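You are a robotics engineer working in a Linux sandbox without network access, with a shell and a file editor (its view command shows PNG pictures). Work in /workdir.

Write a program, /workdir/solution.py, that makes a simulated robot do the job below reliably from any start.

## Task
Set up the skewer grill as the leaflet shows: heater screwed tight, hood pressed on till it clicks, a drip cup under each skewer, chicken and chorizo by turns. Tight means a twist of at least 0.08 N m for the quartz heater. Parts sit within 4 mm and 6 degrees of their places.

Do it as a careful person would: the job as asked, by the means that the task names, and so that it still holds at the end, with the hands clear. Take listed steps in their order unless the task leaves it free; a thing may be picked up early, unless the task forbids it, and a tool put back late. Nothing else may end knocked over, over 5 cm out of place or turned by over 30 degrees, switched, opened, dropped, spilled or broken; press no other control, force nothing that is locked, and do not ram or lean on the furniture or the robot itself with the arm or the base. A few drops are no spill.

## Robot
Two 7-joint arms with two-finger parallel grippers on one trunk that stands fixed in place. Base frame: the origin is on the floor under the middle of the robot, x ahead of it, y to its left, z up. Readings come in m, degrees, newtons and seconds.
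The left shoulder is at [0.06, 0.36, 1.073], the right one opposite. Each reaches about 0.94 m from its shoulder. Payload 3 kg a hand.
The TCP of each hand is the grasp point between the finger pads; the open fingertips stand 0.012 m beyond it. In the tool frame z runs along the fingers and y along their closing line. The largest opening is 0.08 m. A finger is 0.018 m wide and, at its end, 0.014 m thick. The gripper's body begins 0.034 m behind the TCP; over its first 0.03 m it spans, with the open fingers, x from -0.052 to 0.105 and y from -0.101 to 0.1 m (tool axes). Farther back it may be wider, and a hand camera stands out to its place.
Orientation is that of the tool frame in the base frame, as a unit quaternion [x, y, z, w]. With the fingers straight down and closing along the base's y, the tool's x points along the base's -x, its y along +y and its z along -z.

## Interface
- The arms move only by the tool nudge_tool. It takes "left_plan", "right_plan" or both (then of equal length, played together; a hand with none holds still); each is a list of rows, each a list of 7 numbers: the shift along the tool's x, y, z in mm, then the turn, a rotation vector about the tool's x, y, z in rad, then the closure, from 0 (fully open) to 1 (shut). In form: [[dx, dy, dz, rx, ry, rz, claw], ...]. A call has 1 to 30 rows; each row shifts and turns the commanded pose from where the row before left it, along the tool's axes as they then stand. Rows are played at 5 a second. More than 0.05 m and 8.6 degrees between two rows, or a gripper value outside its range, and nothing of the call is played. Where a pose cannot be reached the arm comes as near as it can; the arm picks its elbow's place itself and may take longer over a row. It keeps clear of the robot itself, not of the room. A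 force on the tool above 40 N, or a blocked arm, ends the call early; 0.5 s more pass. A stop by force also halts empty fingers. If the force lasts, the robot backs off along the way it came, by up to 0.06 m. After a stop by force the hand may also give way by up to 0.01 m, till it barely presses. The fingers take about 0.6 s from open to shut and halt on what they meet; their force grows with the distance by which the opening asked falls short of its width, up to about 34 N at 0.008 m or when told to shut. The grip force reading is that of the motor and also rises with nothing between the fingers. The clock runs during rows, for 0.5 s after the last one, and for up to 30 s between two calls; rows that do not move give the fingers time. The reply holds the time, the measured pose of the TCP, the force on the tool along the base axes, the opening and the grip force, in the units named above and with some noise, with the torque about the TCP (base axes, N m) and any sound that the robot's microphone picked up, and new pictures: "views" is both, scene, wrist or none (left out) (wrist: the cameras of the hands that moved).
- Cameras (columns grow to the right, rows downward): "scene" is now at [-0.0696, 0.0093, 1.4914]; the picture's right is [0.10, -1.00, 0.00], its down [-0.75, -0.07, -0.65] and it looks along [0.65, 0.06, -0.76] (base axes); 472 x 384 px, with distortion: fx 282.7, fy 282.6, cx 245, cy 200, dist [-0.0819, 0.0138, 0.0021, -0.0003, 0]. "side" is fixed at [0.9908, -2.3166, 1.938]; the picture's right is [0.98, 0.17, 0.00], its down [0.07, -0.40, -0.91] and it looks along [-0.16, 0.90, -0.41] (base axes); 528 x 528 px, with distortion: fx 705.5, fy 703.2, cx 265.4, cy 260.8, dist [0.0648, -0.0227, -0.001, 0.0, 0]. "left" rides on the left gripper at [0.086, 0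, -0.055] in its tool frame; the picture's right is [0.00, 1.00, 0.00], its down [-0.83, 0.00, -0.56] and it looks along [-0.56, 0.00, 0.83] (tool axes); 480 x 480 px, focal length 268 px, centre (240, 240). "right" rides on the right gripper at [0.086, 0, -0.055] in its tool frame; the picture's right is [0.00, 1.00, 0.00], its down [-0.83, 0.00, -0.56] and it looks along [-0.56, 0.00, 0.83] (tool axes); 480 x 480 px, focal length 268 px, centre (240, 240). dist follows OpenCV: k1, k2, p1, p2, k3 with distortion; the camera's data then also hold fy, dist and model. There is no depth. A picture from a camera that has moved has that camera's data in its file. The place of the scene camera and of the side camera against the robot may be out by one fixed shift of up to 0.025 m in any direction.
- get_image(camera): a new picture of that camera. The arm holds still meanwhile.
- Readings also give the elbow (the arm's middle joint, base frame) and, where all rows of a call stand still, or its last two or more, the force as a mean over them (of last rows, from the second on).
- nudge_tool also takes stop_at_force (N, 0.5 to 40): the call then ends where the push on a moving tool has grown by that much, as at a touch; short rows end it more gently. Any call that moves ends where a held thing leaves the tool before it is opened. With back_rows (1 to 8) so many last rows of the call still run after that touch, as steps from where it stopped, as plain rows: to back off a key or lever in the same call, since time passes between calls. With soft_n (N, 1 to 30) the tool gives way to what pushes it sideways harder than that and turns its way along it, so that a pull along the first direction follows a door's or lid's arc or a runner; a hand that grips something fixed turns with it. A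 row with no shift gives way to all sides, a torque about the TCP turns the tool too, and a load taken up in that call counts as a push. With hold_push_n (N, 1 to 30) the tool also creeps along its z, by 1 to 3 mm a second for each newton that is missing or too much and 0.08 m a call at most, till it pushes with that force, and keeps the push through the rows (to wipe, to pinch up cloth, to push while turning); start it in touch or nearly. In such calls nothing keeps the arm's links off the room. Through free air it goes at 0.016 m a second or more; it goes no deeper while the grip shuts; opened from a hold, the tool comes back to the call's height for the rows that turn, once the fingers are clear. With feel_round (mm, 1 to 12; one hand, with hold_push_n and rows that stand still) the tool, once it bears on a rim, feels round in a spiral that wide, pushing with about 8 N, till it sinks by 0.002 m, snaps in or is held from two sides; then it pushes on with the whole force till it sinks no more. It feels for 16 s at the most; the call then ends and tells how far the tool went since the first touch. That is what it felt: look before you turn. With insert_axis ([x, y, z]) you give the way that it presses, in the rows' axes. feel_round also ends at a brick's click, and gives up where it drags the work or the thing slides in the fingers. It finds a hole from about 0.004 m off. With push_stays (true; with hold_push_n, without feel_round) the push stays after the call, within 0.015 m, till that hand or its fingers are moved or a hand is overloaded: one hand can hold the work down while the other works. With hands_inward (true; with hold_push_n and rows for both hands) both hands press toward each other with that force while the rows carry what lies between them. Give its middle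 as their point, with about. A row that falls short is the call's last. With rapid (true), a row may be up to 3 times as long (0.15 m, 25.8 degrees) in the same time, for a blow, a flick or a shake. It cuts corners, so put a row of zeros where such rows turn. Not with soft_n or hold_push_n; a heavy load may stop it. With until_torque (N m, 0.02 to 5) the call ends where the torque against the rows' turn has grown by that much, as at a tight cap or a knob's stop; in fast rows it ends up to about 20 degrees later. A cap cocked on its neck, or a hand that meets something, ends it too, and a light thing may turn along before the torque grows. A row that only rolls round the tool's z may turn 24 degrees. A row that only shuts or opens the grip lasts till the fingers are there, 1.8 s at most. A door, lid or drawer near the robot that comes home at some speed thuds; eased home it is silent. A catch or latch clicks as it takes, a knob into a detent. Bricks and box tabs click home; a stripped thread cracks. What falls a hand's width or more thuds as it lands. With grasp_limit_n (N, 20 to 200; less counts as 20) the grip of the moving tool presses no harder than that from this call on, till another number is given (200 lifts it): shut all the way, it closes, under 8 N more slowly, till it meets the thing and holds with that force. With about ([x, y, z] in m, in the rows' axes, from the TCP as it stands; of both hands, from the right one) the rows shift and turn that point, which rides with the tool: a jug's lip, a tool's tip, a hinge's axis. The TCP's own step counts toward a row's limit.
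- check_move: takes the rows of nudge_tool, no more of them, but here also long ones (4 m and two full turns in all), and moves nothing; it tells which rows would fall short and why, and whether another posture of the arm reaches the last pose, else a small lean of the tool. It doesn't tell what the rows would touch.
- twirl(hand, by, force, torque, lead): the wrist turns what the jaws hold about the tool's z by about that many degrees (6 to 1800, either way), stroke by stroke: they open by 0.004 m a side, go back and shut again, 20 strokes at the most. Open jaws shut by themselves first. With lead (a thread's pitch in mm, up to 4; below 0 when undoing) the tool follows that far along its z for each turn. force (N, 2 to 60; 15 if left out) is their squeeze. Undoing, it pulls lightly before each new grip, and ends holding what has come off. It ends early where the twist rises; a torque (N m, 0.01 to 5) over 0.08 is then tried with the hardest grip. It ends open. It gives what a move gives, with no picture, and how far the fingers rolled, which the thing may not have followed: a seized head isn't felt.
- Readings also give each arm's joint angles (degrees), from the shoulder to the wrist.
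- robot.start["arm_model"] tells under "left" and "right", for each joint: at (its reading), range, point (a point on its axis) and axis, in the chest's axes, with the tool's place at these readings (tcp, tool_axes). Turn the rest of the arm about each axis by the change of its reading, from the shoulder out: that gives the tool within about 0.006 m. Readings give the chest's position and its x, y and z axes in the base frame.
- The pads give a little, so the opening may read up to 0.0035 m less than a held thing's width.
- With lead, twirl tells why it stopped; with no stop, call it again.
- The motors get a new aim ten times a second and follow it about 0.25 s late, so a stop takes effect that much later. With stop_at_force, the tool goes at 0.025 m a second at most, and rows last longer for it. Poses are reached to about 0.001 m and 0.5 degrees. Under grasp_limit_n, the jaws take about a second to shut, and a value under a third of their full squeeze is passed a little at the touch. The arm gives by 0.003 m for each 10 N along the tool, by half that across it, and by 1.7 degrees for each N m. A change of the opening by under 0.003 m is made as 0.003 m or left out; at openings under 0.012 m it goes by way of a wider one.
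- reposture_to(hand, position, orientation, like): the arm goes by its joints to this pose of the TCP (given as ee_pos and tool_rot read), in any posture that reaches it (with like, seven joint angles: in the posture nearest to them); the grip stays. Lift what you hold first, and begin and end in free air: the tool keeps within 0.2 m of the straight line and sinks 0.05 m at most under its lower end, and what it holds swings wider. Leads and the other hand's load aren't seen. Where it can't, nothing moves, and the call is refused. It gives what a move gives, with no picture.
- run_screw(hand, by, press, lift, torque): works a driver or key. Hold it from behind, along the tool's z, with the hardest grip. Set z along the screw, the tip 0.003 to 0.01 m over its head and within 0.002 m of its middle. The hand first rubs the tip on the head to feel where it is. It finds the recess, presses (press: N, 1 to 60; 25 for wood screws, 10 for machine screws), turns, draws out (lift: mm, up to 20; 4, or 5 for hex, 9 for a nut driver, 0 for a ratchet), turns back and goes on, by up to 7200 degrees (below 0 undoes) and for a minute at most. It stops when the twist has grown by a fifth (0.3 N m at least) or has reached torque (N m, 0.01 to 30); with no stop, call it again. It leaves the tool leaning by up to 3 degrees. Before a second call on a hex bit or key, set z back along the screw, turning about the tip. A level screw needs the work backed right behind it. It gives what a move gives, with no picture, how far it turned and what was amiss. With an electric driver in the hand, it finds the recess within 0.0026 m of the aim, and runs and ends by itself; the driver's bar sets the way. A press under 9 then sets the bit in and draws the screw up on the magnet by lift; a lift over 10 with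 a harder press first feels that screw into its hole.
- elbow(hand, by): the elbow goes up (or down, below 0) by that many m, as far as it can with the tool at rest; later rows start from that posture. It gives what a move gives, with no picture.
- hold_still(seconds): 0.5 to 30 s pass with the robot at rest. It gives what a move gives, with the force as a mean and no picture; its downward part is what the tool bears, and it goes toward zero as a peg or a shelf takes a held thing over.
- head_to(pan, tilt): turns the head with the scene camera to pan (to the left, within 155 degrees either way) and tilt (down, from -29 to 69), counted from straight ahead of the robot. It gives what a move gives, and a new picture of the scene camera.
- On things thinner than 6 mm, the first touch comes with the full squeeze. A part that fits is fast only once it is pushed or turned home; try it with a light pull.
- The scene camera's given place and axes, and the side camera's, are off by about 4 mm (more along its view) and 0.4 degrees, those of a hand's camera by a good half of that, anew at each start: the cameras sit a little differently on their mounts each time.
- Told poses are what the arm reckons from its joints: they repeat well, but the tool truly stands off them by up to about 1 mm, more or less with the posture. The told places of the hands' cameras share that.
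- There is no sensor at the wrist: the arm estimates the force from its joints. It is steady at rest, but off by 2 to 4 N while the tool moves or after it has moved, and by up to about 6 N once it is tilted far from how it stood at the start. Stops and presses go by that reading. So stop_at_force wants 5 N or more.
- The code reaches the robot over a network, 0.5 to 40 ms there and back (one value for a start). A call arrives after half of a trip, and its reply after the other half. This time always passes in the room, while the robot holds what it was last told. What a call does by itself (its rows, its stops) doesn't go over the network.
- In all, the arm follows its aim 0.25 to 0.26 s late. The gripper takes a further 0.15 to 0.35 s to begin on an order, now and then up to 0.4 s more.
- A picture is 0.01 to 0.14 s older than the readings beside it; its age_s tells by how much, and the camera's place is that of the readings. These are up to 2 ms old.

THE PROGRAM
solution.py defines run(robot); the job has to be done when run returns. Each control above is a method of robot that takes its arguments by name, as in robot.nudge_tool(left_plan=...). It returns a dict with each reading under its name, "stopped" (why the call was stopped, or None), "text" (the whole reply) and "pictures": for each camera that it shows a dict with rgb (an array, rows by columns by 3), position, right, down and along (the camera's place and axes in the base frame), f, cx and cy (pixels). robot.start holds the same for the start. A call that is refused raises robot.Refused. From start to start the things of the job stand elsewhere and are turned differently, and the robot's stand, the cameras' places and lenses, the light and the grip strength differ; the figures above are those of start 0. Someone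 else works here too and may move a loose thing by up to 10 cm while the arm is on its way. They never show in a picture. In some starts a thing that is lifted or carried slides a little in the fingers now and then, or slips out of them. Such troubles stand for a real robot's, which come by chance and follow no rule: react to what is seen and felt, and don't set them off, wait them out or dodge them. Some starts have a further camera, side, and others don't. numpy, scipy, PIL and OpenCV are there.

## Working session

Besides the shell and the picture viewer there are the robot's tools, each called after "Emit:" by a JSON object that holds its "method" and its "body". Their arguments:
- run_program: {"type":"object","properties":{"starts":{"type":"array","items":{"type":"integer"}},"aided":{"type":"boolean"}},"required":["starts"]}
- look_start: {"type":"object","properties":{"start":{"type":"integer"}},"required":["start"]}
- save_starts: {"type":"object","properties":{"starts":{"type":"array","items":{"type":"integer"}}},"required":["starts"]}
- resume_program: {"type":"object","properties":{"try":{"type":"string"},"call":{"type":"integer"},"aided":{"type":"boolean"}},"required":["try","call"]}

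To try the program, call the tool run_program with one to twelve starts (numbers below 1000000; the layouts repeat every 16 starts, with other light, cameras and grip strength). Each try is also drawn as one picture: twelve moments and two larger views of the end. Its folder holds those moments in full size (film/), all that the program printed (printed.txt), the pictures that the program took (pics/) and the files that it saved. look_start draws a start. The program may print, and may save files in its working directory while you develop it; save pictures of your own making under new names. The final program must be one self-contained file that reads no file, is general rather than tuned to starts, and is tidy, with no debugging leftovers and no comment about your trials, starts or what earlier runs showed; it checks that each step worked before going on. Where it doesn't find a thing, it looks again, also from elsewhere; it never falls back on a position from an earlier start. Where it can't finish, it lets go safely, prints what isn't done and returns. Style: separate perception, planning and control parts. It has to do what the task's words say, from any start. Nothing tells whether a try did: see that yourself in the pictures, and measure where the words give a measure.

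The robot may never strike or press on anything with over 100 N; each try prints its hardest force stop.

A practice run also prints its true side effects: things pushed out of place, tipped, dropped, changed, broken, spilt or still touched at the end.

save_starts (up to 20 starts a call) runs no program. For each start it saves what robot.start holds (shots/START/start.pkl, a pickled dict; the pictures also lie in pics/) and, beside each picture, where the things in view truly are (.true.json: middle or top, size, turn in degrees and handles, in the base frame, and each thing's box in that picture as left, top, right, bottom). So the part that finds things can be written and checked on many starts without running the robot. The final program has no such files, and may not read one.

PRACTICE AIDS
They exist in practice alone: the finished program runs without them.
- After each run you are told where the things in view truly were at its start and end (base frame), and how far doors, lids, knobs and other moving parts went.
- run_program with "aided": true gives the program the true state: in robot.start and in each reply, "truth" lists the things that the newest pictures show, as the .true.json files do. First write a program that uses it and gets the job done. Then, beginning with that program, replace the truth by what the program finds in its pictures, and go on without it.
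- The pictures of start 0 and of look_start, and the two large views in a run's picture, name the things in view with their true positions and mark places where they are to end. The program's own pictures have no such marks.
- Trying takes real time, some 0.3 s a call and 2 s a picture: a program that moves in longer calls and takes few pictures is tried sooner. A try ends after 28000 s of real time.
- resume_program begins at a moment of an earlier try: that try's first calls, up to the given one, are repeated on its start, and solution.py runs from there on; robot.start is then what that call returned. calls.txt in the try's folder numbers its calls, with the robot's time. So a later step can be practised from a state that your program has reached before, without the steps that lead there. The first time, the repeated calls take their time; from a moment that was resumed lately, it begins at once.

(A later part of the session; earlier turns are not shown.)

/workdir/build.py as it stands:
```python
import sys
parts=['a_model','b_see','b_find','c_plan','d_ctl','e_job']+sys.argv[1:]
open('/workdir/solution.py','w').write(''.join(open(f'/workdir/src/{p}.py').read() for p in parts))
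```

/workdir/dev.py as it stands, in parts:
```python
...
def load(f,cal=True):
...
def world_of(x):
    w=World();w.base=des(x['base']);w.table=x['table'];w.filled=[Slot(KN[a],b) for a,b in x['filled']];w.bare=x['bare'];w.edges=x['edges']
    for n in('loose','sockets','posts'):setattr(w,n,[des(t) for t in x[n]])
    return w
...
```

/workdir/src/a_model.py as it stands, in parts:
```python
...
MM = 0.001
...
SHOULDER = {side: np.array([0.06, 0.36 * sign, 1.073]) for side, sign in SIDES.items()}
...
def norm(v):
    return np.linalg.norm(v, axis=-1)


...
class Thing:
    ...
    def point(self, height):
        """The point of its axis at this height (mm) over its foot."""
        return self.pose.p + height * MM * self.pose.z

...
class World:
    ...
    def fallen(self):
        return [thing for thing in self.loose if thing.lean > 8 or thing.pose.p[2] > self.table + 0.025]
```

```bash
cat /tmp/bash_jobs.1000/0d22b9ba5ea5/stdout | cut -c1-220; cat /tmp/bash_jobs.1000/0d22b9ba5ea5/stderr
```

```text
43
013_start2 p178 chorizo lean 93: | chor 93>90[67 17] l h0 c2 12s | chor 90>seat r h0 c4 0s
014_start6 p132 chicken lean 91: | chic 91>90[ 58 -24] r h4 c12 10s | chic 90>seat r h0 c4 0s
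015_start12 p60 cup lean 11: | cup 11>0[76 32] l h0 c2 9s
015_start12 p124 chicken lean 73: | chic 2>seat r h0 c1 13s | chic 1>seat r h0 c1 11s NONE 15s
015_start12 p143 chicken lean 93: | chic 93>seat r h0 c4 0s
015_start14 p138 chorizo lean 89: | chor 89>90[ 58 -30] r h0 c1 7s | chor 90>seat l h0 c4 1s
015_start15 p34 guard lean 91: | guar 91>seat l h0 c4 0s
015_start15 p184 chorizo lean 90: | chor 3>seat r h0 c1 11s | chor 2>seat r h0 c1 10s NONE 16s
015_start15 p217 chorizo lean 76: | chor 76>90[70 20] r h0 c19 8s | chor 90>seat r h0 c6 1s
015_start16 p34 guard lean 92: NONE 6s
015_start16 p136 chicken lean 102: | chic 102>seat l h0 c4 0s
015_start16 p161 chicken lean 106: | chic 106>seat l h0 c5 0s
015_start16 p191 chorizo lean 86: | chic 0>0[ 75 -25] r h0 c1 24s | chor 86>0[ 75 -32] r h0 c18 2s
015_start16 p219 chorizo lean 91: NONE 10s
015_start18 p74 cup lean 0: | cup 0>40[58  5] l h0 c12 22s
015_start18 p156 chicken lean 112: | chic 112>90[70 20] r h3 c11 9s | chic 90>seat l h0 c4 0s
015_start18 p175 chicken lean 18: | chic 18>seat l h0 c1 1s NONE 36s
015_start18 p200 chorizo lean 91: | chor 91>seat l h0 c9 1s
015_start19 p34 guard lean 91: | guar 91>seat l h0 c5 0s
015_start19 p56 cup lean 28: | cup 28>seat l h0 c8 8s
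015_start19 p101 chicken lean 29: | chic 29>65[ 58 -24] r h2 c14 16s | chic 65>seat r h0 c3 1s
015_start19 p120 chicken lean 91: | chic 91>seat l h0 c4 0s
015_start4 p44 guard lean 91: | guar 91>0[61 35] l h0 c11 4s
015_start4 p122 chicken lean 83: | chic 83>seat l h0 c12 0s
015_start4 p162 chicken lean 93: | chic 93>90[70 20] r h4 c26 6s | chic 90>seat l h0 c7 0s
015_start4 p170 chorizo lean 100: | chor 100>90[70 20] r h0 c4 9s | chor 90>seat l h0 c7 1s
015_start4 p194 chorizo lean 89: | chor 89>seat l h0 c9 1s
015_start9 p34 guard lean 91: | guar 91>92[76 44] l h2 c7 17s | guar 92>0[58 35] l h0 c4 2s
015_start9 p171 chicken lean 90: | chic 90>seat r h0 c5 0s
015_start9 p187 chicken lean 97: | chic 97>115[67 17] r h4 c16 18s | chic 115>90[70 32] l h0 c1 9s | chic 90>seat l h0 c8 1s
015_start9 p198 chorizo lean 90: | chor 90>seat l h0 c6 1s
015_start9 p222 chorizo lean 91: | chor 1>seat r h0 c1 6s NONE 8s
016_start20 p150 chorizo lean 91: | chic 0>0[ 82 -32] r h0 c1 8s | chor 91>90[ 58 -24] r h0 c12 7s | chor 90>seat r h0 c4 0s
016_start21 p116 chicken lean 91: | chic 1>seat r h0 c1 6s | chic 1>seat r h0 c1 7s NONE 9s
016_start21 p141 chicken lean 91: | chic 91>seat r h0 c7 0s
016_start21 p270 chorizo lean 98: | chor 98>90[ 58 -24] r h0 c1 8s | chor 90>seat l h0 c4 0s
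016_start21 p281 chorizo lean 90: | chor 90>seat r h0 c10 1s
016_start21 p302 chorizo lean 91: | chor 2>seat r h0 c1 8s NONE 13s
016_start22 p140 chicken lean 90: | chic 90>90[70 20] r h0 c9 8s | chic 90>seat l h0 c6 1s
016_start22 p193 chorizo lean 90: | chor 90>90[70 20] r h1 c5 9s | chor 90>seat l h0 c6 1s
016_start23 p22 heater lean 90: | heat 90>90[58 11] l h0 c5 8s | heat 90>seat r h0 c4 0s
016_start23 p166 chicken lean 90: | chic 90>seat l h0 c4 0s
016_start23 p193 chicken lean 90: | chic 90>seat l h0 c7 1s
016_start23 p226 chorizo lean 90: | chor 1>seat r h0 c1 9s | chor 2>seat r h0 c1 6s NONE 9s
016_start23 p251 chorizo lean 99: | chor 99>90[ 58 -27] r h0 c1 6s | chor 90>seat r h0 c6 1s
016_start24 p34 guard lean 91: | guar 91>92[61 29] l h2 c15 7s | guar 92>seat l h0 c5 1s
016_start24 p137 chicken lean 91: | chic 0>seat r h0 c1 9s | chic 1>seat r h0 c1 9s NONE 12s
016_start24 p237 chorizo lean 91: | chor 91>90[ 58 -30] r h0 c6 27s | chor 90>seat r h0 c9 1s
016_start25 p22 heater lean 0: | heat 0>seat l h0 c0 0s
016_start25 p34 guard lean 91: | cup 0>0[70 44] l h0 c1 11s | guar 91>92[ 61 -24] l h2 c21 14s | guar 92>seat r h0 c4 0s
016_start25 p149 chicken lean 3: | chic 3>seat r h0 c0 0s
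016_start25 p173 chicken lean 90: | chic 90>seat r h0 c7 0s
016_start25 p210 chorizo lean 91: | chic 0>0[ 82 -32] r h0 c1 7s | chor 91>90[ 58 -33] r h3 c16 11s | chor 90>seat r h0 c5 0s
016_start25 p299 chorizo lean 90: | chor 90>90[ 58 -27] r h0 c1 5s | chor 90>seat r h0 c5 1s
016_start26 p44 guard lean 91: | guar 91>92[73 32] l h2 c19 6s | guar 92>seat l h0 c4 0s
016_start27 p124 chicken lean 90: | chic 90>90[70 32] r h0 c6 6s | chic 90>seat l h0 c5 1s
016_start27 p160 chicken lean 91: | chic 1>seat r h0 c1 6s | chor 2>seat r h0 c1 9s | chor 2>seat r h0 c1 8s | chic 91>90[67 17] r h0 c12 5s | chic 90>seat r h0 c8 0s


real	7m54.211s
user	15m11.972s
sys	0m0.261s
```

View /workdir/v/a.png

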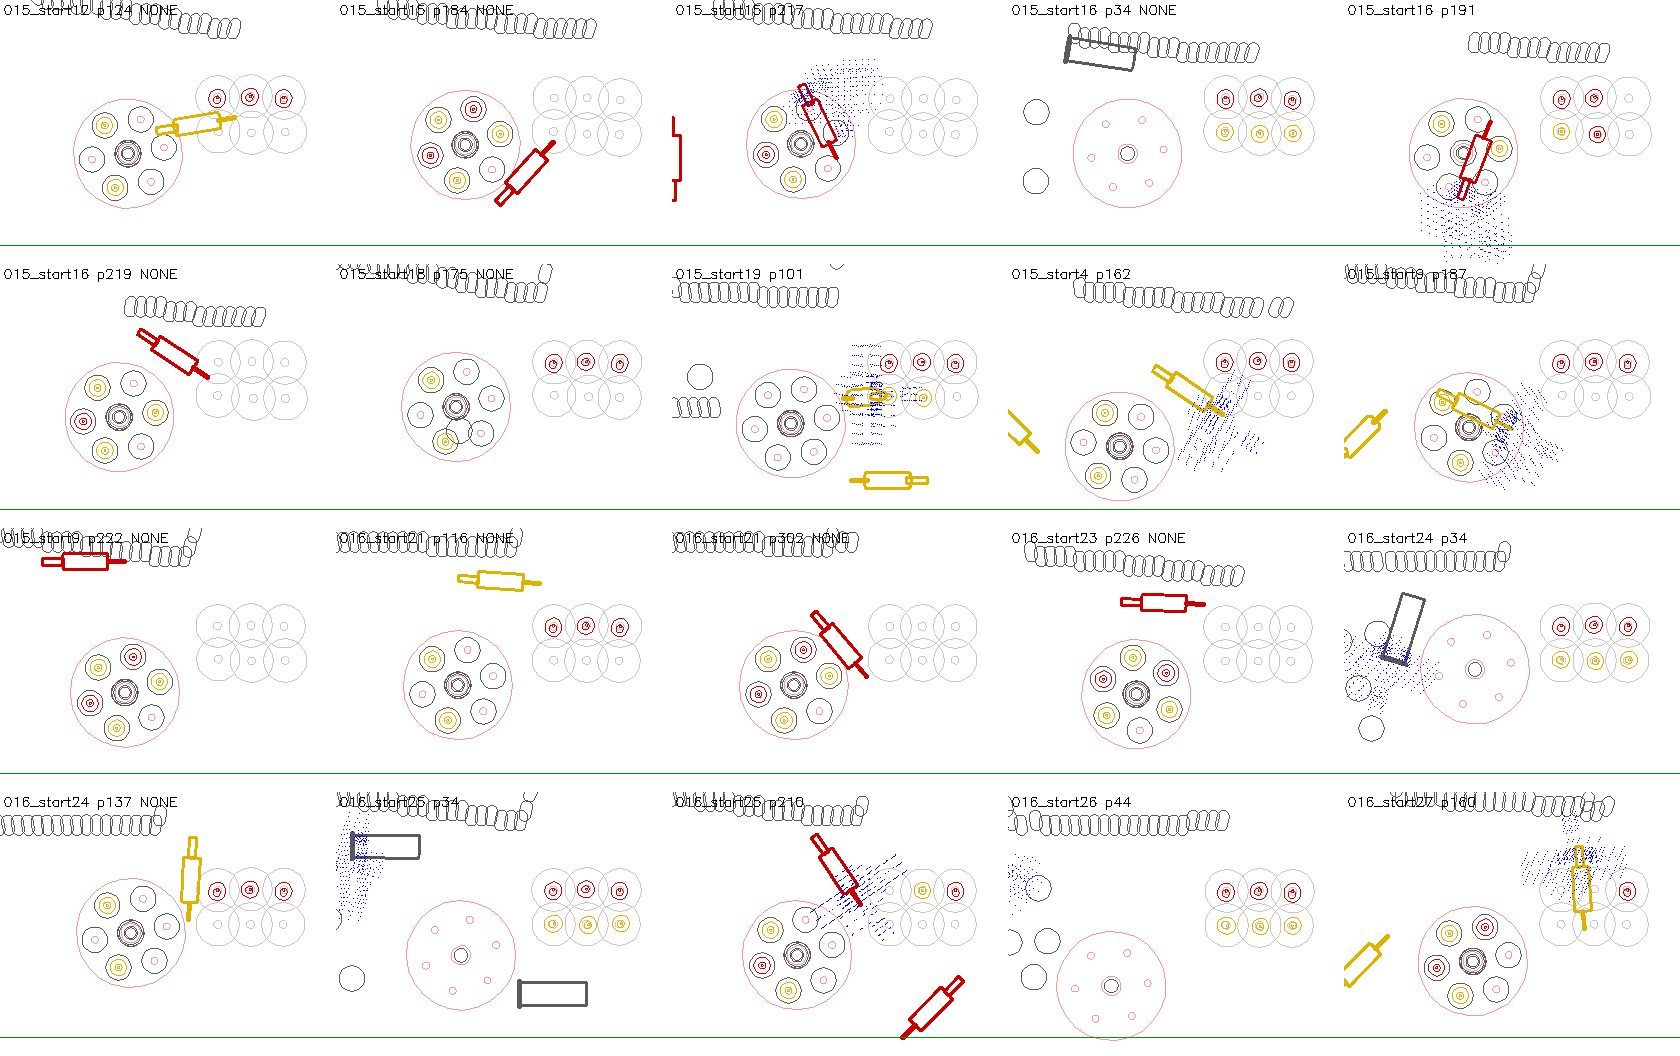

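```bash
cd /workdir && cat dev.py && python - <<'EOF'
from dev import *
C=dict(pickle.load(open('cases.pkl','rb')))
for n in ['015_start12 p124','015_start15 p184','015_start16 p34','015_start16 p219','015_start18 p175','015_start9 p222','016_start21 p116','016_start21 p302','016_start23 p226','016_start24 p137']:
    w=world_of(C[n])
    for t in w.fallen():print(n,t.kind.name,t.point(0)/MM,t.point(t.kind.length)/MM,round(t.lean),[round(float(norm((t.point(h)-SHOULDER['right'])[:2])),3) for h in (0,t.kind.length)])
EOF
```

```text
import os
os.environ['OMP_NUM_THREADS']=os.environ['OPENBLAS_NUM_THREADS']='1'
import glob,pickle,time,sys
for f in ('a_model','b_see','b_find','c_plan'):
    exec(compile(open(f'/workdir/src/{f}.py').read(),f'/workdir/src/{f}.py','exec'))
np.set_printoptions(suppress=True,precision=2,linewidth=200)
K={'red grill base':BASE,'quartz heater':HEATER,'slotted heater guard':GUARD,'guard hood':HOOD,'drip cup':CUP,'chicken skewer':CHICKEN,'chorizo skewer':CHORIZO}
KN={k.name:k for k in (*K.values(),RACK_SOCKET,POST)}
RUNS=sorted(glob.glob('runs/009*')+glob.glob('runs/010*'));I3=np.eye(3);NOM=Pose(np.zeros(3))
MOUNT=pickle.load(open('mounts.pkl','rb')) if os.path.exists('mounts.pkl') else {}
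des=lambda t:t and Thing(KN[t[0]],Pose(t[1],t[2]))
def load(f,cal=True):
    f=glob.glob(f)[0];d=pickle.load(open(f,'rb'));h=list(d['pictures'])[0]
    tl=lambda h:Pose(np.array(d[h+'_ee_pos']),Rotation.from_quat(d[h+'_tool_rot']).as_matrix())
    m=d.get('mount',MOUNT.get((os.path.dirname(f),h))) if cal else None
    v=View(d['pictures'][h],tl(h),d[h+'_gripper_width'],Pose(*m) if m else NOM,[Thing(hand_kind(round(d[OTHER[h]+'_gripper_width']/MM)),tl(OTHER[h]))] if 'world' in d else []);v.d=d;v.h=h;v.f=f;v.T=[]
    for t in d.get('truth',[]):
        if t['name'] in K:
            th=Thing(K[t['name']],Pose(np.r_[t['centre'][:2],t['centre'][2]-t['size'][2]/2],turn(UP,t['yaw'])));th.t=t;v.T.append(th)
    v.base=([t for t in v.T if t.kind is BASE]+[None])[0]
    if 'world' in d:
        w=v.w=World();x=d['world'];w.base=des(x['base']);w.table=x['table'];w.filled=[Slot(KN[a],b) for a,b in x['filled']];w.bare=x['bare']
        for n in('loose','sockets','posts'):setattr(w,n,[des(t) for t in x[n]])
        w.edges=x.get('edges',np.array([[-1,0,.52],[1,0,-1.11],[0,1,-.6],[0,-1,-.7]]));w.lost_at=x.get('lost_at')
        v.held=[des(t) for t in d['held']]
    return v
def L(run,*ns): return [load(f'runs/{run}/p{n:03d}*') for n in ns]
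def draw(v,things,sc=2,text='',crop=None,occl=True,at=None):
    im=cv2.resize(np.ascontiguousarray(v.d['pictures'][v.h]['rgb'][...,::-1]),None,fx=sc,fy=sc,interpolation=cv2.INTER_CUBIC)
    for t in things:
        if not t.kind.shape:
            a,b=(v.project(np.array([t.pose.p,t.point(t.kind.length)]))*sc).astype(int);cv2.line(im,tuple(a),tuple(b),(255,0,255),1);continue
        eye=t.pose.inward(v.pose.p);P=surface_of(t.kind).edges(eye,2.5*norm(eye)/v.focal)[0];P=t.pose.outward(P)
        if occl:P=P[v.shows(P,[o for o in things if o is not t and o.kind.shape])]
        for u in v.project(P): cv2.circle(im,tuple((((u+.5)*sc-.5)*16).round().astype(int)),int(5*sc),(0,255,255),-1,cv2.LINE_AA,4)
    if crop:
        c=((v.project(things[0].middle if at is None else np.array(at)))*sc).astype(int).clip(crop,int(480*sc)-crop);im=im[c[1]-crop:c[1]+crop,c[0]-crop:c[0]+crop]
    im=im[::-1,::-1].copy();cv2.putText(im,text or v.f[5:],(5,18),0,0.5,(255,255,0),1);return im
def grid(ims,cols,out='v/a.png'):
    ims=ims+[0*ims[0]]*(-len(ims)%cols);cv2.imwrite(out,np.vstack([np.hstack(ims[i:i+cols]) for i in range(0,len(ims),cols)]))
def world_of(x):
    w=World();w.base=des(x['base']);w.table=x['table'];w.filled=[Slot(KN[a],b) for a,b in x['filled']];w.bare=x['bare'];w.edges=x['edges']
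    for n in('loose','sockets','posts'):setattr(w,n,[des(t) for t in x[n]])
    return w
def top(w,text='',extra=(),sc=700,hand=None):
    im=np.full((int(.55*sc),int(.7*sc),3),255,np.uint8);px=lambda p:tuple(np.round([(0.2-p[1])*sc,(1.03-p[0])*sc]).astype(int))
    col={'base':(150,150,255),'chicken':(0,180,220),'chorizo':(0,0,200),'rack socket':(200,200,200)}
    for t in sorted([*w.sockets,*w.posts,*w.parts(),*extra],key=lambda t:(t.lean>8 and t.kind is not POST,t.pose.p[2])):
        for x,y,r,b,tp in t.kind.hull:
            P=t.pose.outward(ring_points(r,(b,min(tp,60) if t.kind is POST else tp),24)+np.array([x,y,0])*MM)
            cv2.polylines(im,[cv2.convexHull(np.array([px(p) for p in P]))],True,col.get(t.kind.name,(90,90,90)),1+(t.lean>8 and t.kind is not POST))
    if hand:
        for p in hand.outward(np.vstack(hand_points(0.026))):cv2.circle(im,px(p),0,(255,0,0))
    cv2.line(im,px([.52,1]),px([.52,-1]),(0,150,0));cv2.putText(im,text,(3,14),0,.45,(0,0,0));return im
015_start12 p124 chicken [ 786.04 -289.09  747.66] [ 757.72 -127.27  798.62] 73 [0.729, 0.736]
015_start15 p184 chorizo [ 735.49 -252.23  753.92] [ 608.4  -136.34  752.73] 90 [0.684, 0.592]
015_start16 p34 guard [929.    77.77 764.19] [906.59 -60.36 760.14] 92 [0.973, 0.898]
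015_start16 p219 chorizo [ 794.6  -233.22  752.12] [889.4  -89.72 750.03] 91 [0.745, 0.872]
015_start18 p175 cup [683.61 -55.66 784.68] [683.34 -56.32 800.67] 3 [0.694, 0.693]
015_start18 p175 chicken [ 760.47 -255.45  772.82] [ 723.02 -218.96  936.68] 18 [0.708, 0.678]
015_start9 p222 chorizo [961.54 -60.46 752.47] [960.13 111.5  749.15] 91 [0.95, 1.016]
016_start21 p116 chicken [ 915.57 -225.58  756.64] [925.5  -53.91 752.71] 91 [0.866, 0.918]
016_start21 p302 chorizo [ 721.32 -205.23  754.56] [852.4  -93.89 752.18] 91 [0.679, 0.836]
016_start23 p226 chorizo [ 871.94 -207.72  752.41] [877.51 -35.82 751.37] 90 [0.826, 0.879]
016_start24 p137 chicken [ 763.67 -191.5   757.32] [ 935.32 -201.65  753.06] 91 [0.724, 0.89]
```

```bash
cd /workdir && python build.py z_dev && python -c "import solution" && df -h . | tail -1 && cat sm.py
```

```text
/dev/vda        252G  9.2G   72G  12% /
import sys,glob,re
# python sm.py RUNPATTERN [first picture]
for f in sorted(glob.glob(f'runs/{sys.argv[1]}*/log.txt')):
    out=[];pn=0;first=int(sys.argv[2]) if len(sys.argv)>2 else 0
    for l in open(f):
        m=re.match(r'\[\d+ p(\d+) c\d+\] *(.*)',l)
        if m:pn,l=int(m[1]),m[2]
        l=re.sub(r'(\d)\.\d*',r'\1',re.sub(' +',' ',l.strip())).replace('[ ','[').replace(' ]',']').replace(' on spindle ','')
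        if pn<first or 'let go' in l or 'call setback' in l and 'left the' not in l or l.startswith('Setback') and 'left the' in l:continue
        if l.startswith('TRANSFER'):
            if 'to table' not in l and int(re.search(r'lean (\d+)',l)[1])<8:continue
            l=re.sub(r' short.*','',l).replace('TRANSFER','T').replace(' to table','').replace(' cost ',' c').replace(' lean ','L').replace(' hold ',' h').replace(' tilt ',' t');l=re.sub(r'from \S+ \S+ \S+\]','',l)
        elif l.startswith('NEW'):
            l=re.sub(r' err.*','',l) if int(re.search(r'lean (\d+)',l)[1])>=8 else 'NEW up'
        elif l.startswith('DROP'):l=re.sub(' foot.*','',l)
        elif 'UNSEEN' in l and not l.startswith('take_stock'):l=l[:50]
        elif l.startswith('Setback'):l='SB'+l.split(':',1)[1][:70]
        elif l.startswith('SHORT'):l='SHORT '+re.search(r'\(row \d+: ([^(;]*)',l)[1]
        elif l.startswith(('Not done','Trace','call setback')) or 'Error' in l:l=l[:70]
        elif l.startswith('END'):l=l[:12]
        else:continue
        if not any(l==o[1] for o in out[-2:]):out.append((pn,l))
    print('==',f[5:-8],' | '.join(f'p{p} {l}' for p,l in out))
```

Emit:
{"method": "run_program", "body": {"starts": [28,29,30,31,32,33,34,35,36,37,38,39], "aided": true}}

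```text
start 28: the program ran to its end; ended at 1102 s after 527 calls; force stops 0; side effects: none; picture: runs/017_start28/film.png
truly, at the start (base frame, m): red grill base middle [0.71, -0.066, 0.779], turned -80.0 degrees; slotted heater guard middle [0.968, 0.223, 0.81], turned -113.0 degrees; drip cup middle [0.621, 0.128, 0.748], turned -56.0 degrees; chicken skewer middle [0.755, -0.25, 0.84], turned 148.0 degrees; drip cup middle [0.641, 0.226, 0.748], turned -68.0 degrees; chorizo skewer middle [0.824, -0.251, 0.84], turned -59.0 degrees; drip cup middle [0.651, 0.341, 0.748], turned -115.0 degrees; chicken skewer middle [0.754, -0.321, 0.84], turned 27.0 degrees; drip cup middle [0.724, 0.138, 0.748], turned -95.0 degrees; chorizo skewer middle [0.826, -0.319, 0.84], turned -163.0 degrees; drip cup middle [0.745, 0.228, 0.748], turned -82.0 degrees; chicken skewer middle [0.755, -0.39, 0.84], turned -23.0 degrees; drip cup middle [0.878, 0.238, 0.748], turned -64.0 degrees; chorizo skewer middle [0.823, -0.389, 0.84], turned -103.0 degrees; quartz heater middle [0.879, 0.157, 0.804], turned -100.0 degrees; guard hood middle [0.778, 0.386, 0.76], turned -113.0 degrees
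truly, at the end (base frame, m): red grill base middle [0.71, -0.066, 0.779], turned -80.0 degrees; slotted heater guard middle [0.711, -0.066, 0.854], turned -119.0 degrees; drip cup middle [0.782, -0.092, 0.792], turned 150.0 degrees; chicken skewer middle [0.767, -0.02, 0.874], turned -176.0 degrees; drip cup middle [0.723, -0.14, 0.792], turned -39.0 degrees; chorizo skewer middle [0.697, 0.009, 0.874], turned -54.0 degrees; drip cup middle [0.638, -0.039, 0.792], turned -85.0 degrees; chicken skewer middle [0.638, -0.042, 0.874], turned 63.0 degrees; drip cup middle [0.769, -0.017, 0.792], turned -144.0 degrees; chorizo skewer middle [0.781, -0.092, 0.874], turned -128.0 degrees; drip cup middle [0.653, -0.115, 0.792], turned -88.0 degrees; chicken skewer middle [0.726, -0.14, 0.874], turned 1.0 degrees; drip cup middle [0.697, 0.009, 0.792], turned -105.0 degrees; chorizo skewer middle [0.654, -0.112, 0.874], turned -79.0 degrees; quartz heater middle [0.71, -0.066, 0.848], turned 57.0 degrees; guard hood middle [0.711, -0.066, 0.936], turned -150.0 degrees

start 29: the program ran to its end; ended at 923 s after 430 calls; force stops 0; side effects: none; picture: runs/017_start29/film.png
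truly, at the start (base frame, m): red grill base middle [0.685, -0.076, 0.779], turned -81.0 degrees; slotted heater guard middle [0.917, 0.222, 0.81], turned -56.0 degrees; drip cup middle [0.706, 0.105, 0.748], turned -100.0 degrees; chicken skewer middle [0.755, -0.25, 0.84], turned 148.0 degrees; drip cup middle [0.64, 0.203, 0.748], turned -59.0 degrees; chorizo skewer middle [0.824, -0.251, 0.84], turned -59.0 degrees; drip cup middle [0.636, 0.315, 0.748], turned -66.0 degrees; chicken skewer middle [0.754, -0.321, 0.84], turned 27.0 degrees; drip cup middle [0.799, 0.138, 0.748], turned -97.0 degrees; chorizo skewer middle [0.826, -0.319, 0.84], turned -163.0 degrees; drip cup middle [0.829, 0.221, 0.748], turned -65.0 degrees; chicken skewer middle [0.755, -0.39, 0.84], turned -23.0 degrees; drip cup middle [0.72, 0.26, 0.748], turned -86.0 degrees; chorizo skewer middle [0.823, -0.389, 0.84], turned -103.0 degrees; quartz heater middle [0.863, 0.126, 0.804], turned -71.0 degrees; guard hood middle [0.778, 0.4, 0.76], turned -100.0 degrees
truly, at the end (base frame, m): red grill base middle [0.685, -0.076, 0.779], turned -81.0 degrees; slotted heater guard middle [0.686, -0.076, 0.854], turned -69.0 degrees; drip cup middle [0.744, -0.027, 0.792], turned -129.0 degrees; chicken skewer middle [0.744, -0.028, 0.874], turned 165.0 degrees; drip cup middle [0.756, -0.103, 0.792], turned 25.0 degrees; chorizo skewer middle [0.674, 0.0, 0.874], turned -52.0 degrees; drip cup middle [0.614, -0.05, 0.792], turned -132.0 degrees; chicken skewer middle [0.613, -0.051, 0.874], turned 59.0 degrees; drip cup middle [0.672, -0.002, 0.792], turned -151.0 degrees; chorizo skewer middle [0.756, -0.103, 0.874], turned -139.0 degrees; drip cup middle [0.627, -0.126, 0.792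], turned -29.0 degrees; chicken skewer middle [0.695, -0.153, 0.874], turned -6.0 degrees; drip cup middle [0.698, -0.15, 0.792], turned -3.0 degrees; chorizo skewer middle [0.629, -0.125, 0.874], turned -78.0 degrees; quartz heater middle [0.685, -0.076, 0.848], turned 80.0 degrees; guard hood middle [0.686, -0.076, 0.936], turned -136.0 degrees

start 30: the program ran to its end; ended at 1106 s after 503 calls; force stops 0; side effects: none; picture: runs/017_start30/film.png
truly, at the start (base frame, m): red grill base middle [0.697, -0.065, 0.779], turned -74.0 degrees; slotted heater guard middle [0.887, 0.212, 0.81], turned -89.0 degrees; drip cup middle [0.692, 0.124, 0.748], turned -90.0 degrees; chicken skewer middle [0.755, -0.251, 0.84], turned 148.0 degrees; drip cup middle [0.651, 0.227, 0.748], turned -83.0 degrees; chorizo skewer middle [0.824, -0.251, 0.84], turned -59.0 degrees; drip cup middle [0.666, 0.335, 0.748], turned -74.0 degrees; chicken skewer middle [0.754, -0.322, 0.84], turned 27.0 degrees; drip cup middle [0.779, 0.126, 0.748], turned -75.0 degrees; chorizo skewer middle [0.826, -0.319, 0.84], turned -163.0 degrees; drip cup middle [0.746, 0.232, 0.748], turned -81.0 degrees; chicken skewer middle [0.755, -0.39, 0.84], turned -23.0 degrees; drip cup middle [0.845, 0.343, 0.748], turned -73.0 degrees; chorizo skewer middle [0.823, -0.389, 0.84], turned -103.0 degrees; quartz heater middle [0.858, 0.119, 0.804], turned -61.0 degrees; guard hood middle [0.924, 0.331, 0.76], turned -80.0 degrees
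truly, at the end (base frame, m): red grill base middle [0.697, -0.065, 0.779], turned -74.0 degrees; slotted heater guard middle [0.698, -0.065, 0.854], turned -112.0 degrees; drip cup middle [0.719, -0.139, 0.792], turned -48.0 degrees; chicken skewer middle [0.751, -0.012, 0.874], turned 171.0 degrees; drip cup middle [0.771, -0.083, 0.792], turned -5.0 degrees; chorizo skewer middle [0.675, 0.006, 0.874], turned -47.0 degrees; drip cup middle [0.623, -0.047, 0.792], turned -141.0 degrees; chicken skewer middle [0.622, -0.046, 0.874], turned 62.0 degrees; drip cup middle [0.75, -0.011, 0.792], turned -99.0 degrees; chorizo skewer middle [0.771, -0.083, 0.874], turned -127.0 degrees; drip cup middle [0.676, 0.008, 0.792], turned -129.0 degrees; chicken skewer middle [0.718, -0.14, 0.874], turned -90.0 degrees; drip cup middle [0.645, -0.121, 0.792], turned -43.0 degrees; chorizo skewer middle [0.645, -0.121, 0.874], turned -79.0 degrees; quartz heater middle [0.697, -0.065, 0.848], turned 78.0 degrees; guard hood middle [0.698, -0.065, 0.936], turned -127.0 degrees

start 31: the program ran to its end; ended at 1521 s after 696 calls; force stops 0; side effects: none; picture: runs/017_start31/film.png
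truly, at the start (base frame, m): red grill base middle [0.731, -0.067, 0.779], turned -72.0 degrees; slotted heater guard middle [0.945, 0.22, 0.81], turned -66.0 degrees; drip cup middle [0.705, 0.137, 0.748], turned -102.0 degrees; chicken skewer middle [0.755, -0.25, 0.84], turned 148.0 degrees; drip cup middle [0.602, 0.131, 0.748], turned -90.0 degrees; chorizo skewer middle [0.824, -0.251, 0.84], turned -59.0 degrees; drip cup middle [0.646, 0.224, 0.748], turned -106.0 degrees; chicken skewer middle [0.754, -0.321, 0.84], turned 27.0 degrees; drip cup middle [0.799, 0.122, 0.748], turned -82.0 degrees; chorizo skewer middle [0.826, -0.319, 0.84], turned -163.0 degrees; drip cup middle [0.809, 0.236, 0.748], turned -94.0 degrees; chicken skewer middle [0.755, -0.39, 0.84], turned -23.0 degrees; drip cup middle [0.685, 0.336, 0.748], turned -69.0 degrees; chorizo skewer middle [0.823, -0.389, 0.84], turned -103.0 degrees; quartz heater middle [0.87, 0.17, 0.804], turned -73.0 degrees; guard hood middle [0.884, 0.328, 0.76], turned -62.0 degrees
truly, at the end (base frame, m): red grill base middle [0.731, -0.067, 0.779], turned -72.0 degrees; slotted heater guard middle [0.732, -0.067, 0.854], turned -73.0 degrees; drip cup middle [0.754, -0.139, 0.792], turned -95.0 degrees; chicken skewer middle [0.784, -0.008, 0.874], turned 171.0 degrees; drip cup middle [0.806, -0.084, 0.792], turned 0.0 degrees; chorizo skewer middle [0.68, -0.124, 0.874], turned -113.0 degrees; drip cup middle [0.68, -0.124, 0.792], turned -115.0 degrees; chicken skewer middle [0.655, -0.053, 0.874], turned 62.0 degrees; drip cup middle [0.783, -0.011, 0.792], turned -106.0 degrees; chorizo skewer middle [0.708, 0.005, 0.874], turned -136.0 degrees; drip cup middle [0.709, 0.005, 0.792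], turned -148.0 degrees; chicken skewer middle [0.757, -0.138, 0.874], turned -164.0 degrees; drip cup middle [0.658, -0.051, 0.792], turned -120.0 degrees; chorizo skewer middle [0.807, -0.081, 0.874], turned -78.0 degrees; quartz heater middle [0.731, -0.067, 0.848], turned 89.0 degrees; guard hood middle [0.732, -0.067, 0.936], turned -92.0 degrees

start 32: the program ran to its end; ended at 860 s after 415 calls; force stops 0; side effects: none; picture: runs/017_start32/film.png
truly, at the start (base frame, m): red grill base middle [0.712, -0.048, 0.779], turned -83.0 degrees; slotted heater guard middle [0.951, 0.162, 0.81], turned -89.0 degrees; drip cup middle [0.655, 0.143, 0.748], turned -70.0 degrees; chicken skewer middle [0.755, -0.251, 0.84], turned 148.0 degrees; drip cup middle [0.7, 0.23, 0.748], turned -76.0 degrees; chorizo skewer middle [0.824, -0.251, 0.84], turned -59.0 degrees; drip cup middle [0.586, 0.228, 0.748], turned -112.0 degrees; chicken skewer middle [0.754, -0.322, 0.84], turned 27.0 degrees; drip cup middle [0.798, 0.141, 0.748], turned -105.0 degrees; chorizo skewer middle [0.826, -0.319, 0.84], turned -163.0 degrees; drip cup middle [0.82, 0.231, 0.748], turned -89.0 degrees; chicken skewer middle [0.755, -0.39, 0.84], turned -23.0 degrees; drip cup middle [0.685, 0.309, 0.748], turned -84.0 degrees; chorizo skewer middle [0.823, -0.389, 0.84], turned -103.0 degrees; quartz heater middle [0.914, 0.103, 0.804], turned -94.0 degrees; guard hood middle [0.882, 0.36, 0.76], turned -51.0 degrees
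truly, at the end (base frame, m): red grill base middle [0.712, -0.047, 0.779], turned -83.0 degrees; slotted heater guard middle [0.712, -0.048, 0.854], turned -130.0 degrees; drip cup middle [0.722, -0.122, 0.792], turned 38.0 degrees; chicken skewer middle [0.77, -0.004, 0.874], turned 172.0 degrees; drip cup middle [0.651, -0.092, 0.792], turned -4.0 degrees; chorizo skewer middle [0.703, 0.03, 0.874], turned 8.0 degrees; drip cup middle [0.781, -0.077, 0.792], turned -52.0 degrees; chicken skewer middle [0.639, -0.018, 0.874], turned 62.0 degrees; drip cup middle [0.702, 0.028, 0.792], turned -116.0 degrees; chorizo skewer middle [0.784, -0.075, 0.874], turned -139.0 degrees; drip cup middle [0.772, -0.001, 0.792], turned -155.0 degrees; chicken skewer middle [0.721, -0.123, 0.874], turned -6.0 degrees; drip cup middle [0.642, -0.018, 0.792], turned -138.0 degrees; chorizo skewer middle [0.652, -0.091, 0.874], turned -79.0 degrees; quartz heater middle [0.712, -0.047, 0.848], turned 35.0 degrees; guard hood middle [0.712, -0.048, 0.936], turned -81.0 degrees

start 33: the program ran to its end; ended at 883 s after 421 calls; force stops 0; side effects: none; picture: runs/017_start33/film.png
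truly, at the start (base frame, m): red grill base middle [0.672, -0.056, 0.779], turned -100.0 degrees; slotted heater guard middle [0.893, 0.204, 0.81], turned -93.0 degrees; drip cup middle [0.654, 0.142, 0.748], turned -58.0 degrees; chicken skewer middle [0.755, -0.251, 0.84], turned 148.0 degrees; drip cup middle [0.682, 0.229, 0.748], turned -90.0 degrees; chorizo skewer middle [0.824, -0.251, 0.84], turned -59.0 degrees; drip cup middle [0.632, 0.328, 0.748], turned -93.0 degrees; chicken skewer middle [0.754, -0.322, 0.84], turned 27.0 degrees; drip cup middle [0.742, 0.128, 0.748], turned -67.0 degrees; chorizo skewer middle [0.826, -0.319, 0.84], turned -163.0 degrees; drip cup middle [0.752, 0.226, 0.748], turned -84.0 degrees; chicken skewer middle [0.755, -0.39, 0.84], turned -23.0 degrees; drip cup middle [0.817, 0.352, 0.748], turned -125.0 degrees; chorizo skewer middle [0.823, -0.389, 0.84], turned -103.0 degrees; quartz heater middle [0.907, 0.072, 0.804], turned -73.0 degrees; guard hood middle [0.911, 0.341, 0.76], turned -109.0 degrees
truly, at the end (base frame, m): red grill base middle [0.672, -0.056, 0.779], turned -101.0 degrees; slotted heater guard middle [0.672, -0.056, 0.854], turned -116.0 degrees; drip cup middle [0.729, -0.106, 0.792], turned 122.0 degrees; chicken skewer middle [0.742, -0.033, 0.874], turned -159.0 degrees; drip cup middle [0.658, -0.131, 0.792], turned -67.0 degrees; chorizo skewer middle [0.687, 0.02, 0.874], turned -12.0 degrees; drip cup middle [0.614, -0.008, 0.792], turned -77.0 degrees; chicken skewer middle [0.614, -0.007, 0.874], turned 62.0 degrees; drip cup middle [0.743, -0.031, 0.792], turned -114.0 degrees; chorizo skewer middle [0.729, -0.107, 0.874], turned -93.0 degrees; drip cup middle [0.686, 0.019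, 0.792], turned -168.0 degrees; chicken skewer middle [0.657, -0.131, 0.874], turned 1.0 degrees; drip cup middle [0.6, -0.082, 0.792], turned -114.0 degrees; chorizo skewer middle [0.6, -0.082, 0.874], turned -73.0 degrees; quartz heater middle [0.672, -0.056, 0.848], turned 133.0 degrees; guard hood middle [0.672, -0.056, 0.936], turned -145.0 degrees

start 34: the program ran to its end; ended at 941 s after 438 calls; force stops 0; side effects: none; picture: runs/017_start34/film.png
truly, at the start (base frame, m): red grill base middle [0.734, -0.049, 0.779], turned -77.0 degrees; slotted heater guard middle [0.884, 0.232, 0.81], turned -87.0 degrees; drip cup middle [0.664, 0.138, 0.748], turned -87.0 degrees; chicken skewer middle [0.755, -0.251, 0.84], turned 148.0 degrees; drip cup middle [0.624, 0.225, 0.748], turned -94.0 degrees; chorizo skewer middle [0.824, -0.251, 0.84], turned -59.0 degrees; drip cup middle [0.623, 0.325, 0.748], turned -105.0 degrees; chicken skewer middle [0.754, -0.322, 0.84], turned 27.0 degrees; drip cup middle [0.76, 0.149, 0.748], turned -93.0 degrees; chorizo skewer middle [0.826, -0.319, 0.84], turned -163.0 degrees; drip cup middle [0.797, 0.229, 0.748], turned -84.0 degrees; chicken skewer middle [0.755, -0.39, 0.84], turned -23.0 degrees; drip cup middle [0.719, 0.361, 0.748], turned -108.0 degrees; chorizo skewer middle [0.823, -0.389, 0.84], turned -103.0 degrees; quartz heater middle [0.861, 0.141, 0.804], turned -78.0 degrees; guard hood middle [0.875, 0.324, 0.76], turned -70.0 degrees
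truly, at the end (base frame, m): red grill base middle [0.735, -0.049, 0.779], turned -78.0 degrees; slotted heater guard middle [0.736, -0.049, 0.854], turned -111.0 degrees; drip cup middle [0.751, -0.124, 0.792], turned -9.0 degrees; chicken skewer middle [0.788, 0.002, 0.874], turned 178.0 degrees; drip cup middle [0.808, -0.071, 0.792], turned -46.0 degrees; chorizo skewer middle [0.719, 0.025, 0.874], turned -47.0 degrees; drip cup middle [0.663, -0.027, 0.792], turned -177.0 degrees; chicken skewer middle [0.663, -0.025, 0.874], turned 62.0 degrees; drip cup middle [0.72, 0.025, 0.792], turned -117.0 degrees; chorizo skewer middle [0.808, -0.069, 0.874], turned -139.0 degrees; drip cup middle [0.791, 0.002, 0.792], turned -145.0 degrees; chicken skewer middle [0.749, -0.125, 0.874], turned 6.0 degrees; drip cup middle [0.679, -0.1, 0.792], turned -41.0 degrees; chorizo skewer middle [0.678, -0.101, 0.874], turned -79.0 degrees; quartz heater middle [0.735, -0.049, 0.848], turned 60.0 degrees; guard hood middle [0.736, -0.049, 0.936], turned -99.0 degrees

start 35: the program ran to its end; ended at 943 s after 445 calls; force stops 0; side effects: none; picture: runs/017_start35/film.png
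truly, at the start (base frame, m): red grill base middle [0.699, -0.046, 0.779], turned -81.0 degrees; slotted heater guard middle [0.884, 0.209, 0.81], turned -82.0 degrees; drip cup middle [0.652, 0.132, 0.748], turned -105.0 degrees; chicken skewer middle [0.755, -0.25, 0.84], turned 148.0 degrees; drip cup middle [0.618, 0.234, 0.748], turned -95.0 degrees; chorizo skewer middle [0.824, -0.251, 0.84], turned -59.0 degrees; drip cup middle [0.676, 0.35, 0.748], turned -110.0 degrees; chicken skewer middle [0.754, -0.321, 0.84], turned 27.0 degrees; drip cup middle [0.796, 0.142, 0.748], turned -94.0 degrees; chorizo skewer middle [0.826, -0.319, 0.84], turned -163.0 degrees; drip cup middle [0.7, 0.267, 0.748], turned -113.0 degrees; chicken skewer middle [0.755, -0.39, 0.84], turned -23.0 degrees; drip cup middle [0.793, 0.246, 0.748], turned -63.0 degrees; chorizo skewer middle [0.823, -0.389, 0.84], turned -103.0 degrees; quartz heater middle [0.861, 0.124, 0.804], turned -95.0 degrees; guard hood middle [0.902, 0.348, 0.76], turned -82.0 degrees
truly, at the end (base frame, m): red grill base middle [0.699, -0.046, 0.779], turned -81.0 degrees; slotted heater guard middle [0.699, -0.046, 0.854], turned -100.0 degrees; drip cup middle [0.758, 0.001, 0.792], turned -161.0 degrees; chicken skewer middle [0.759, -0.001, 0.874], turned 171.0 degrees; drip cup middle [0.769, -0.073, 0.792], turned -35.0 degrees; chorizo skewer middle [0.687, 0.028, 0.874], turned -41.0 degrees; drip cup middle [0.628, -0.019, 0.792], turned -80.0 degrees; chicken skewer middle [0.626, -0.021, 0.874], turned 57.0 degrees; drip cup middle [0.639, -0.094, 0.792], turned -16.0 degrees; chorizo skewer middle [0.769, -0.074, 0.874], turned -139.0 degrees; drip cup middle [0.711, -0.121, 0.792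], turned 152.0 degrees; chicken skewer middle [0.713, -0.122, 0.874], turned -7.0 degrees; drip cup middle [0.687, 0.029, 0.792], turned -134.0 degrees; chorizo skewer middle [0.641, -0.095, 0.874], turned -79.0 degrees; quartz heater middle [0.699, -0.046, 0.848], turned 50.0 degrees; guard hood middle [0.699, -0.046, 0.936], turned -111.0 degrees

start 36: the program ran to its end; ended at 893 s after 447 calls; force stops 0; side effects: none; picture: runs/017_start36/film.png
truly, at the start (base frame, m): red grill base middle [0.701, -0.03, 0.779], turned -93.0 degrees; slotted heater guard middle [0.956, 0.233, 0.81], turned -108.0 degrees; drip cup middle [0.639, 0.15, 0.748], turned -93.0 degrees; chicken skewer middle [0.755, -0.25, 0.84], turned 148.0 degrees; drip cup middle [0.605, 0.234, 0.748], turned -80.0 degrees; chorizo skewer middle [0.824, -0.251, 0.84], turned -59.0 degrees; drip cup middle [0.711, 0.353, 0.748], turned -61.0 degrees; chicken skewer middle [0.754, -0.321, 0.84], turned 27.0 degrees; drip cup middle [0.733, 0.14, 0.748], turned -116.0 degrees; chorizo skewer middle [0.826, -0.319, 0.84], turned -163.0 degrees; drip cup middle [0.748, 0.228, 0.748], turned -82.0 degrees; chicken skewer middle [0.755, -0.39, 0.84], turned -23.0 degrees; drip cup middle [0.838, 0.226, 0.748], turned -82.0 degrees; chorizo skewer middle [0.823, -0.389, 0.84], turned -103.0 degrees; quartz heater middle [0.877, 0.112, 0.804], turned -127.0 degrees; guard hood middle [0.91, 0.321, 0.76], turned -122.0 degrees
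truly, at the end (base frame, m): red grill base middle [0.701, -0.03, 0.779], turned -94.0 degrees; slotted heater guard middle [0.702, -0.031, 0.854], turned -159.0 degrees; drip cup middle [0.697, -0.106, 0.792], turned 2.0 degrees; chicken skewer middle [0.768, 0.006, 0.874], turned -153.0 degrees; drip cup middle [0.764, -0.073, 0.792], turned -26.0 degrees; chorizo skewer middle [0.708, 0.048, 0.874], turned -5.0 degrees; drip cup middle [0.637, 0.011, 0.792], turned -139.0 degrees; chicken skewer middle [0.638, 0.014, 0.874], turned 62.0 degrees; drip cup middle [0.769, 0.004, 0.792], turned -151.0 degrees; chorizo skewer middle [0.764, -0.073, 0.874], turned -151.0 degrees; drip cup middle [0.706, 0.045, 0.792], turned -162.0 degrees; chicken skewer middle [0.693, -0.108, 0.874], turned 1.0 degrees; drip cup middle [0.633, -0.065, 0.792], turned -58.0 degrees; chorizo skewer middle [0.636, -0.064, 0.874], turned -73.0 degrees; quartz heater middle [0.701, -0.03, 0.848], turned 41.0 degrees; guard hood middle [0.702, -0.031, 0.936], turned -149.0 degrees

start 37: the program ran to its end; ended at 958 s after 460 calls; force stops 0; side effects: none; picture: runs/017_start37/film.png
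truly, at the start (base frame, m): red grill base middle [0.704, -0.052, 0.779], turned -75.0 degrees; slotted heater guard middle [0.896, 0.209, 0.81], turned -87.0 degrees; drip cup middle [0.688, 0.144, 0.748], turned -82.0 degrees; chicken skewer middle [0.755, -0.251, 0.84], turned 148.0 degrees; drip cup middle [0.717, 0.229, 0.748], turned -94.0 degrees; chorizo skewer middle [0.824, -0.251, 0.84], turned -59.0 degrees; drip cup middle [0.623, 0.294, 0.748], turned -85.0 degrees; chicken skewer middle [0.754, -0.322, 0.84], turned 27.0 degrees; drip cup middle [0.765, 0.144, 0.748], turned -90.0 degrees; chorizo skewer middle [0.826, -0.319, 0.84], turned -163.0 degrees; drip cup middle [0.816, 0.224, 0.748], turned -85.0 degrees; chicken skewer middle [0.755, -0.39, 0.84], turned -23.0 degrees; drip cup middle [0.741, 0.33, 0.748], turned -91.0 degrees; chorizo skewer middle [0.823, -0.389, 0.84], turned -103.0 degrees; quartz heater middle [0.878, 0.035, 0.804], turned -110.0 degrees; guard hood middle [0.893, 0.332, 0.76], turned -91.0 degrees
truly, at the end (base frame, m): red grill base middle [0.704, -0.052, 0.779], turned -75.0 degrees; slotted heater guard middle [0.705, -0.052, 0.854], turned -105.0 degrees; drip cup middle [0.776, -0.072, 0.792], turned 68.0 degrees; chicken skewer middle [0.758, 0.001, 0.874], turned 171.0 degrees; drip cup middle [0.651, -0.106, 0.792], turned -23.0 degrees; chorizo skewer middle [0.681, 0.021, 0.874], turned -53.0 degrees; drip cup middle [0.723, -0.127, 0.792], turned -43.0 degrees; chicken skewer middle [0.631, -0.032, 0.874], turned 69.0 degrees; drip cup middle [0.758, 0.002, 0.792], turned -113.0 degrees; chorizo skewer middle [0.776, -0.073, 0.874], turned -140.0 degrees; drip cup middle [0.685, 0.022, 0.792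], turned -127.0 degrees; chicken skewer middle [0.72, -0.127, 0.874], turned 7.0 degrees; drip cup middle [0.63, -0.032, 0.792], turned -66.0 degrees; chorizo skewer middle [0.648, -0.106, 0.874], turned -78.0 degrees; quartz heater middle [0.704, -0.052, 0.848], turned 55.0 degrees; guard hood middle [0.705, -0.052, 0.936], turned -121.0 degrees

start 38: the program ran to its end; ended at 992 s after 432 calls; force stops 0; side effects: none; picture: runs/017_start38/film.png
truly, at the start (base frame, m): red grill base middle [0.679, -0.041, 0.779], turned -85.0 degrees; slotted heater guard middle [0.952, 0.231, 0.81], turned -100.0 degrees; drip cup middle [0.713, 0.149, 0.748], turned -97.0 degrees; chicken skewer middle [0.755, -0.251, 0.84], turned 148.0 degrees; drip cup middle [0.604, 0.23, 0.748], turned -118.0 degrees; chorizo skewer middle [0.824, -0.251, 0.84], turned -59.0 degrees; drip cup middle [0.621, 0.338, 0.748], turned -104.0 degrees; chicken skewer middle [0.754, -0.322, 0.84], turned 27.0 degrees; drip cup middle [0.829, 0.134, 0.748], turned -85.0 degrees; chorizo skewer middle [0.826, -0.319, 0.84], turned -163.0 degrees; drip cup middle [0.79, 0.232, 0.748], turned -95.0 degrees; chicken skewer middle [0.755, -0.39, 0.84], turned -23.0 degrees; drip cup middle [0.702, 0.338, 0.748], turned -109.0 degrees; chorizo skewer middle [0.823, -0.389, 0.84], turned -103.0 degrees; quartz heater middle [0.861, 0.039, 0.804], turned -71.0 degrees; guard hood middle [0.877, 0.325, 0.76], turned -92.0 degrees
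truly, at the end (base frame, m): red grill base middle [0.679, -0.041, 0.779], turned -85.0 degrees; slotted heater guard middle [0.68, -0.041, 0.854], turned -101.0 degrees; drip cup middle [0.686, -0.116, 0.792], turned 95.0 degrees; chicken skewer middle [0.741, 0.004, 0.874], turned 159.0 degrees; drip cup middle [0.747, -0.072, 0.792], turned -39.0 degrees; chorizo skewer middle [0.824, -0.251, 0.84], turned -59.0 degrees; drip cup middle [0.612, -0.008, 0.792], turned 178.0 degrees; chicken skewer middle [0.608, -0.008, 0.874], turned 62.0 degrees; drip cup middle [0.742, 0.004, 0.792], turned -175.0 degrees; chorizo skewer middle [0.826, -0.319, 0.84], turned -163.0 degrees; drip cup middle [0.673, 0.036, 0.792], turned -160.0 degrees; chicken skewer middle [0.764, -0.18, 0.754], turned -50.0 degrees; drip cup middle [0.618, -0.084, 0.792], turned -43.0 degrees; chorizo skewer middle [0.823, -0.389, 0.84], turned -103.0 degrees; quartz heater middle [0.679, -0.041, 0.848], turned 104.0 degrees; guard hood middle [0.68, -0.041, 0.936], turned -122.0 degrees

start 39: the program ran to its end; ended at 928 s after 440 calls; force stops 0; side effects: none; picture: runs/017_start39/film.png
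truly, at the start (base frame, m): red grill base middle [0.717, -0.061, 0.779], turned -111.0 degrees; slotted heater guard middle [0.968, 0.203, 0.81], turned -93.0 degrees; drip cup middle [0.716, 0.141, 0.748], turned -68.0 degrees; chicken skewer middle [0.755, -0.251, 0.84], turned 148.0 degrees; drip cup middle [0.706, 0.225, 0.748], turned -99.0 degrees; chorizo skewer middle [0.824, -0.251, 0.84], turned -59.0 degrees; drip cup middle [0.684, 0.348, 0.748], turned -55.0 degrees; chicken skewer middle [0.754, -0.322, 0.84], turned 27.0 degrees; drip cup middle [0.797, 0.143, 0.748], turned -90.0 degrees; chorizo skewer middle [0.826, -0.319, 0.84], turned -163.0 degrees; drip cup middle [0.813, 0.22, 0.748], turned -78.0 degrees; chicken skewer middle [0.755, -0.39, 0.84], turned -23.0 degrees; drip cup middle [0.777, 0.357, 0.748], turned -93.0 degrees; chorizo skewer middle [0.823, -0.389, 0.84], turned -103.0 degrees; quartz heater middle [0.877, 0.149, 0.804], turned -112.0 degrees; guard hood middle [0.912, 0.347, 0.76], turned -70.0 degrees
truly, at the end (base frame, m): red grill base middle [0.685, -0.067, 0.779], turned -114.0 degrees; slotted heater guard middle [0.686, -0.067, 0.854], turned -137.0 degrees; drip cup middle [0.731, -0.128, 0.792], turned 15.0 degrees; chicken skewer middle [0.761, -0.059, 0.874], turned -171.0 degrees; drip cup middle [0.761, -0.059, 0.792], turned -63.0 degrees; chorizo skewer middle [0.715, 0.002, 0.874], turned -23.0 degrees; drip cup middle [0.641, -0.006, 0.792], turned -68.0 degrees; chicken skewer middle [0.64, -0.006, 0.874], turned 56.0 degrees; drip cup middle [0.654, -0.137, 0.792], turned -36.0 degrees; chorizo skewer middle [0.733, -0.128, 0.874], turned -115.0 degrees; drip cup middle [0.715, 0.002,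 0.792], turned -175.0 degrees; chicken skewer middle [0.657, -0.135, 0.874], turned -6.0 degrees; drip cup middle [0.611, -0.075, 0.792], turned -70.0 degrees; chorizo skewer middle [0.61, -0.076, 0.874], turned -78.0 degrees; quartz heater middle [0.685, -0.067, 0.848], turned 47.0 degrees; guard hood middle [0.686, -0.067, 0.936], turned -102.0 degrees
```

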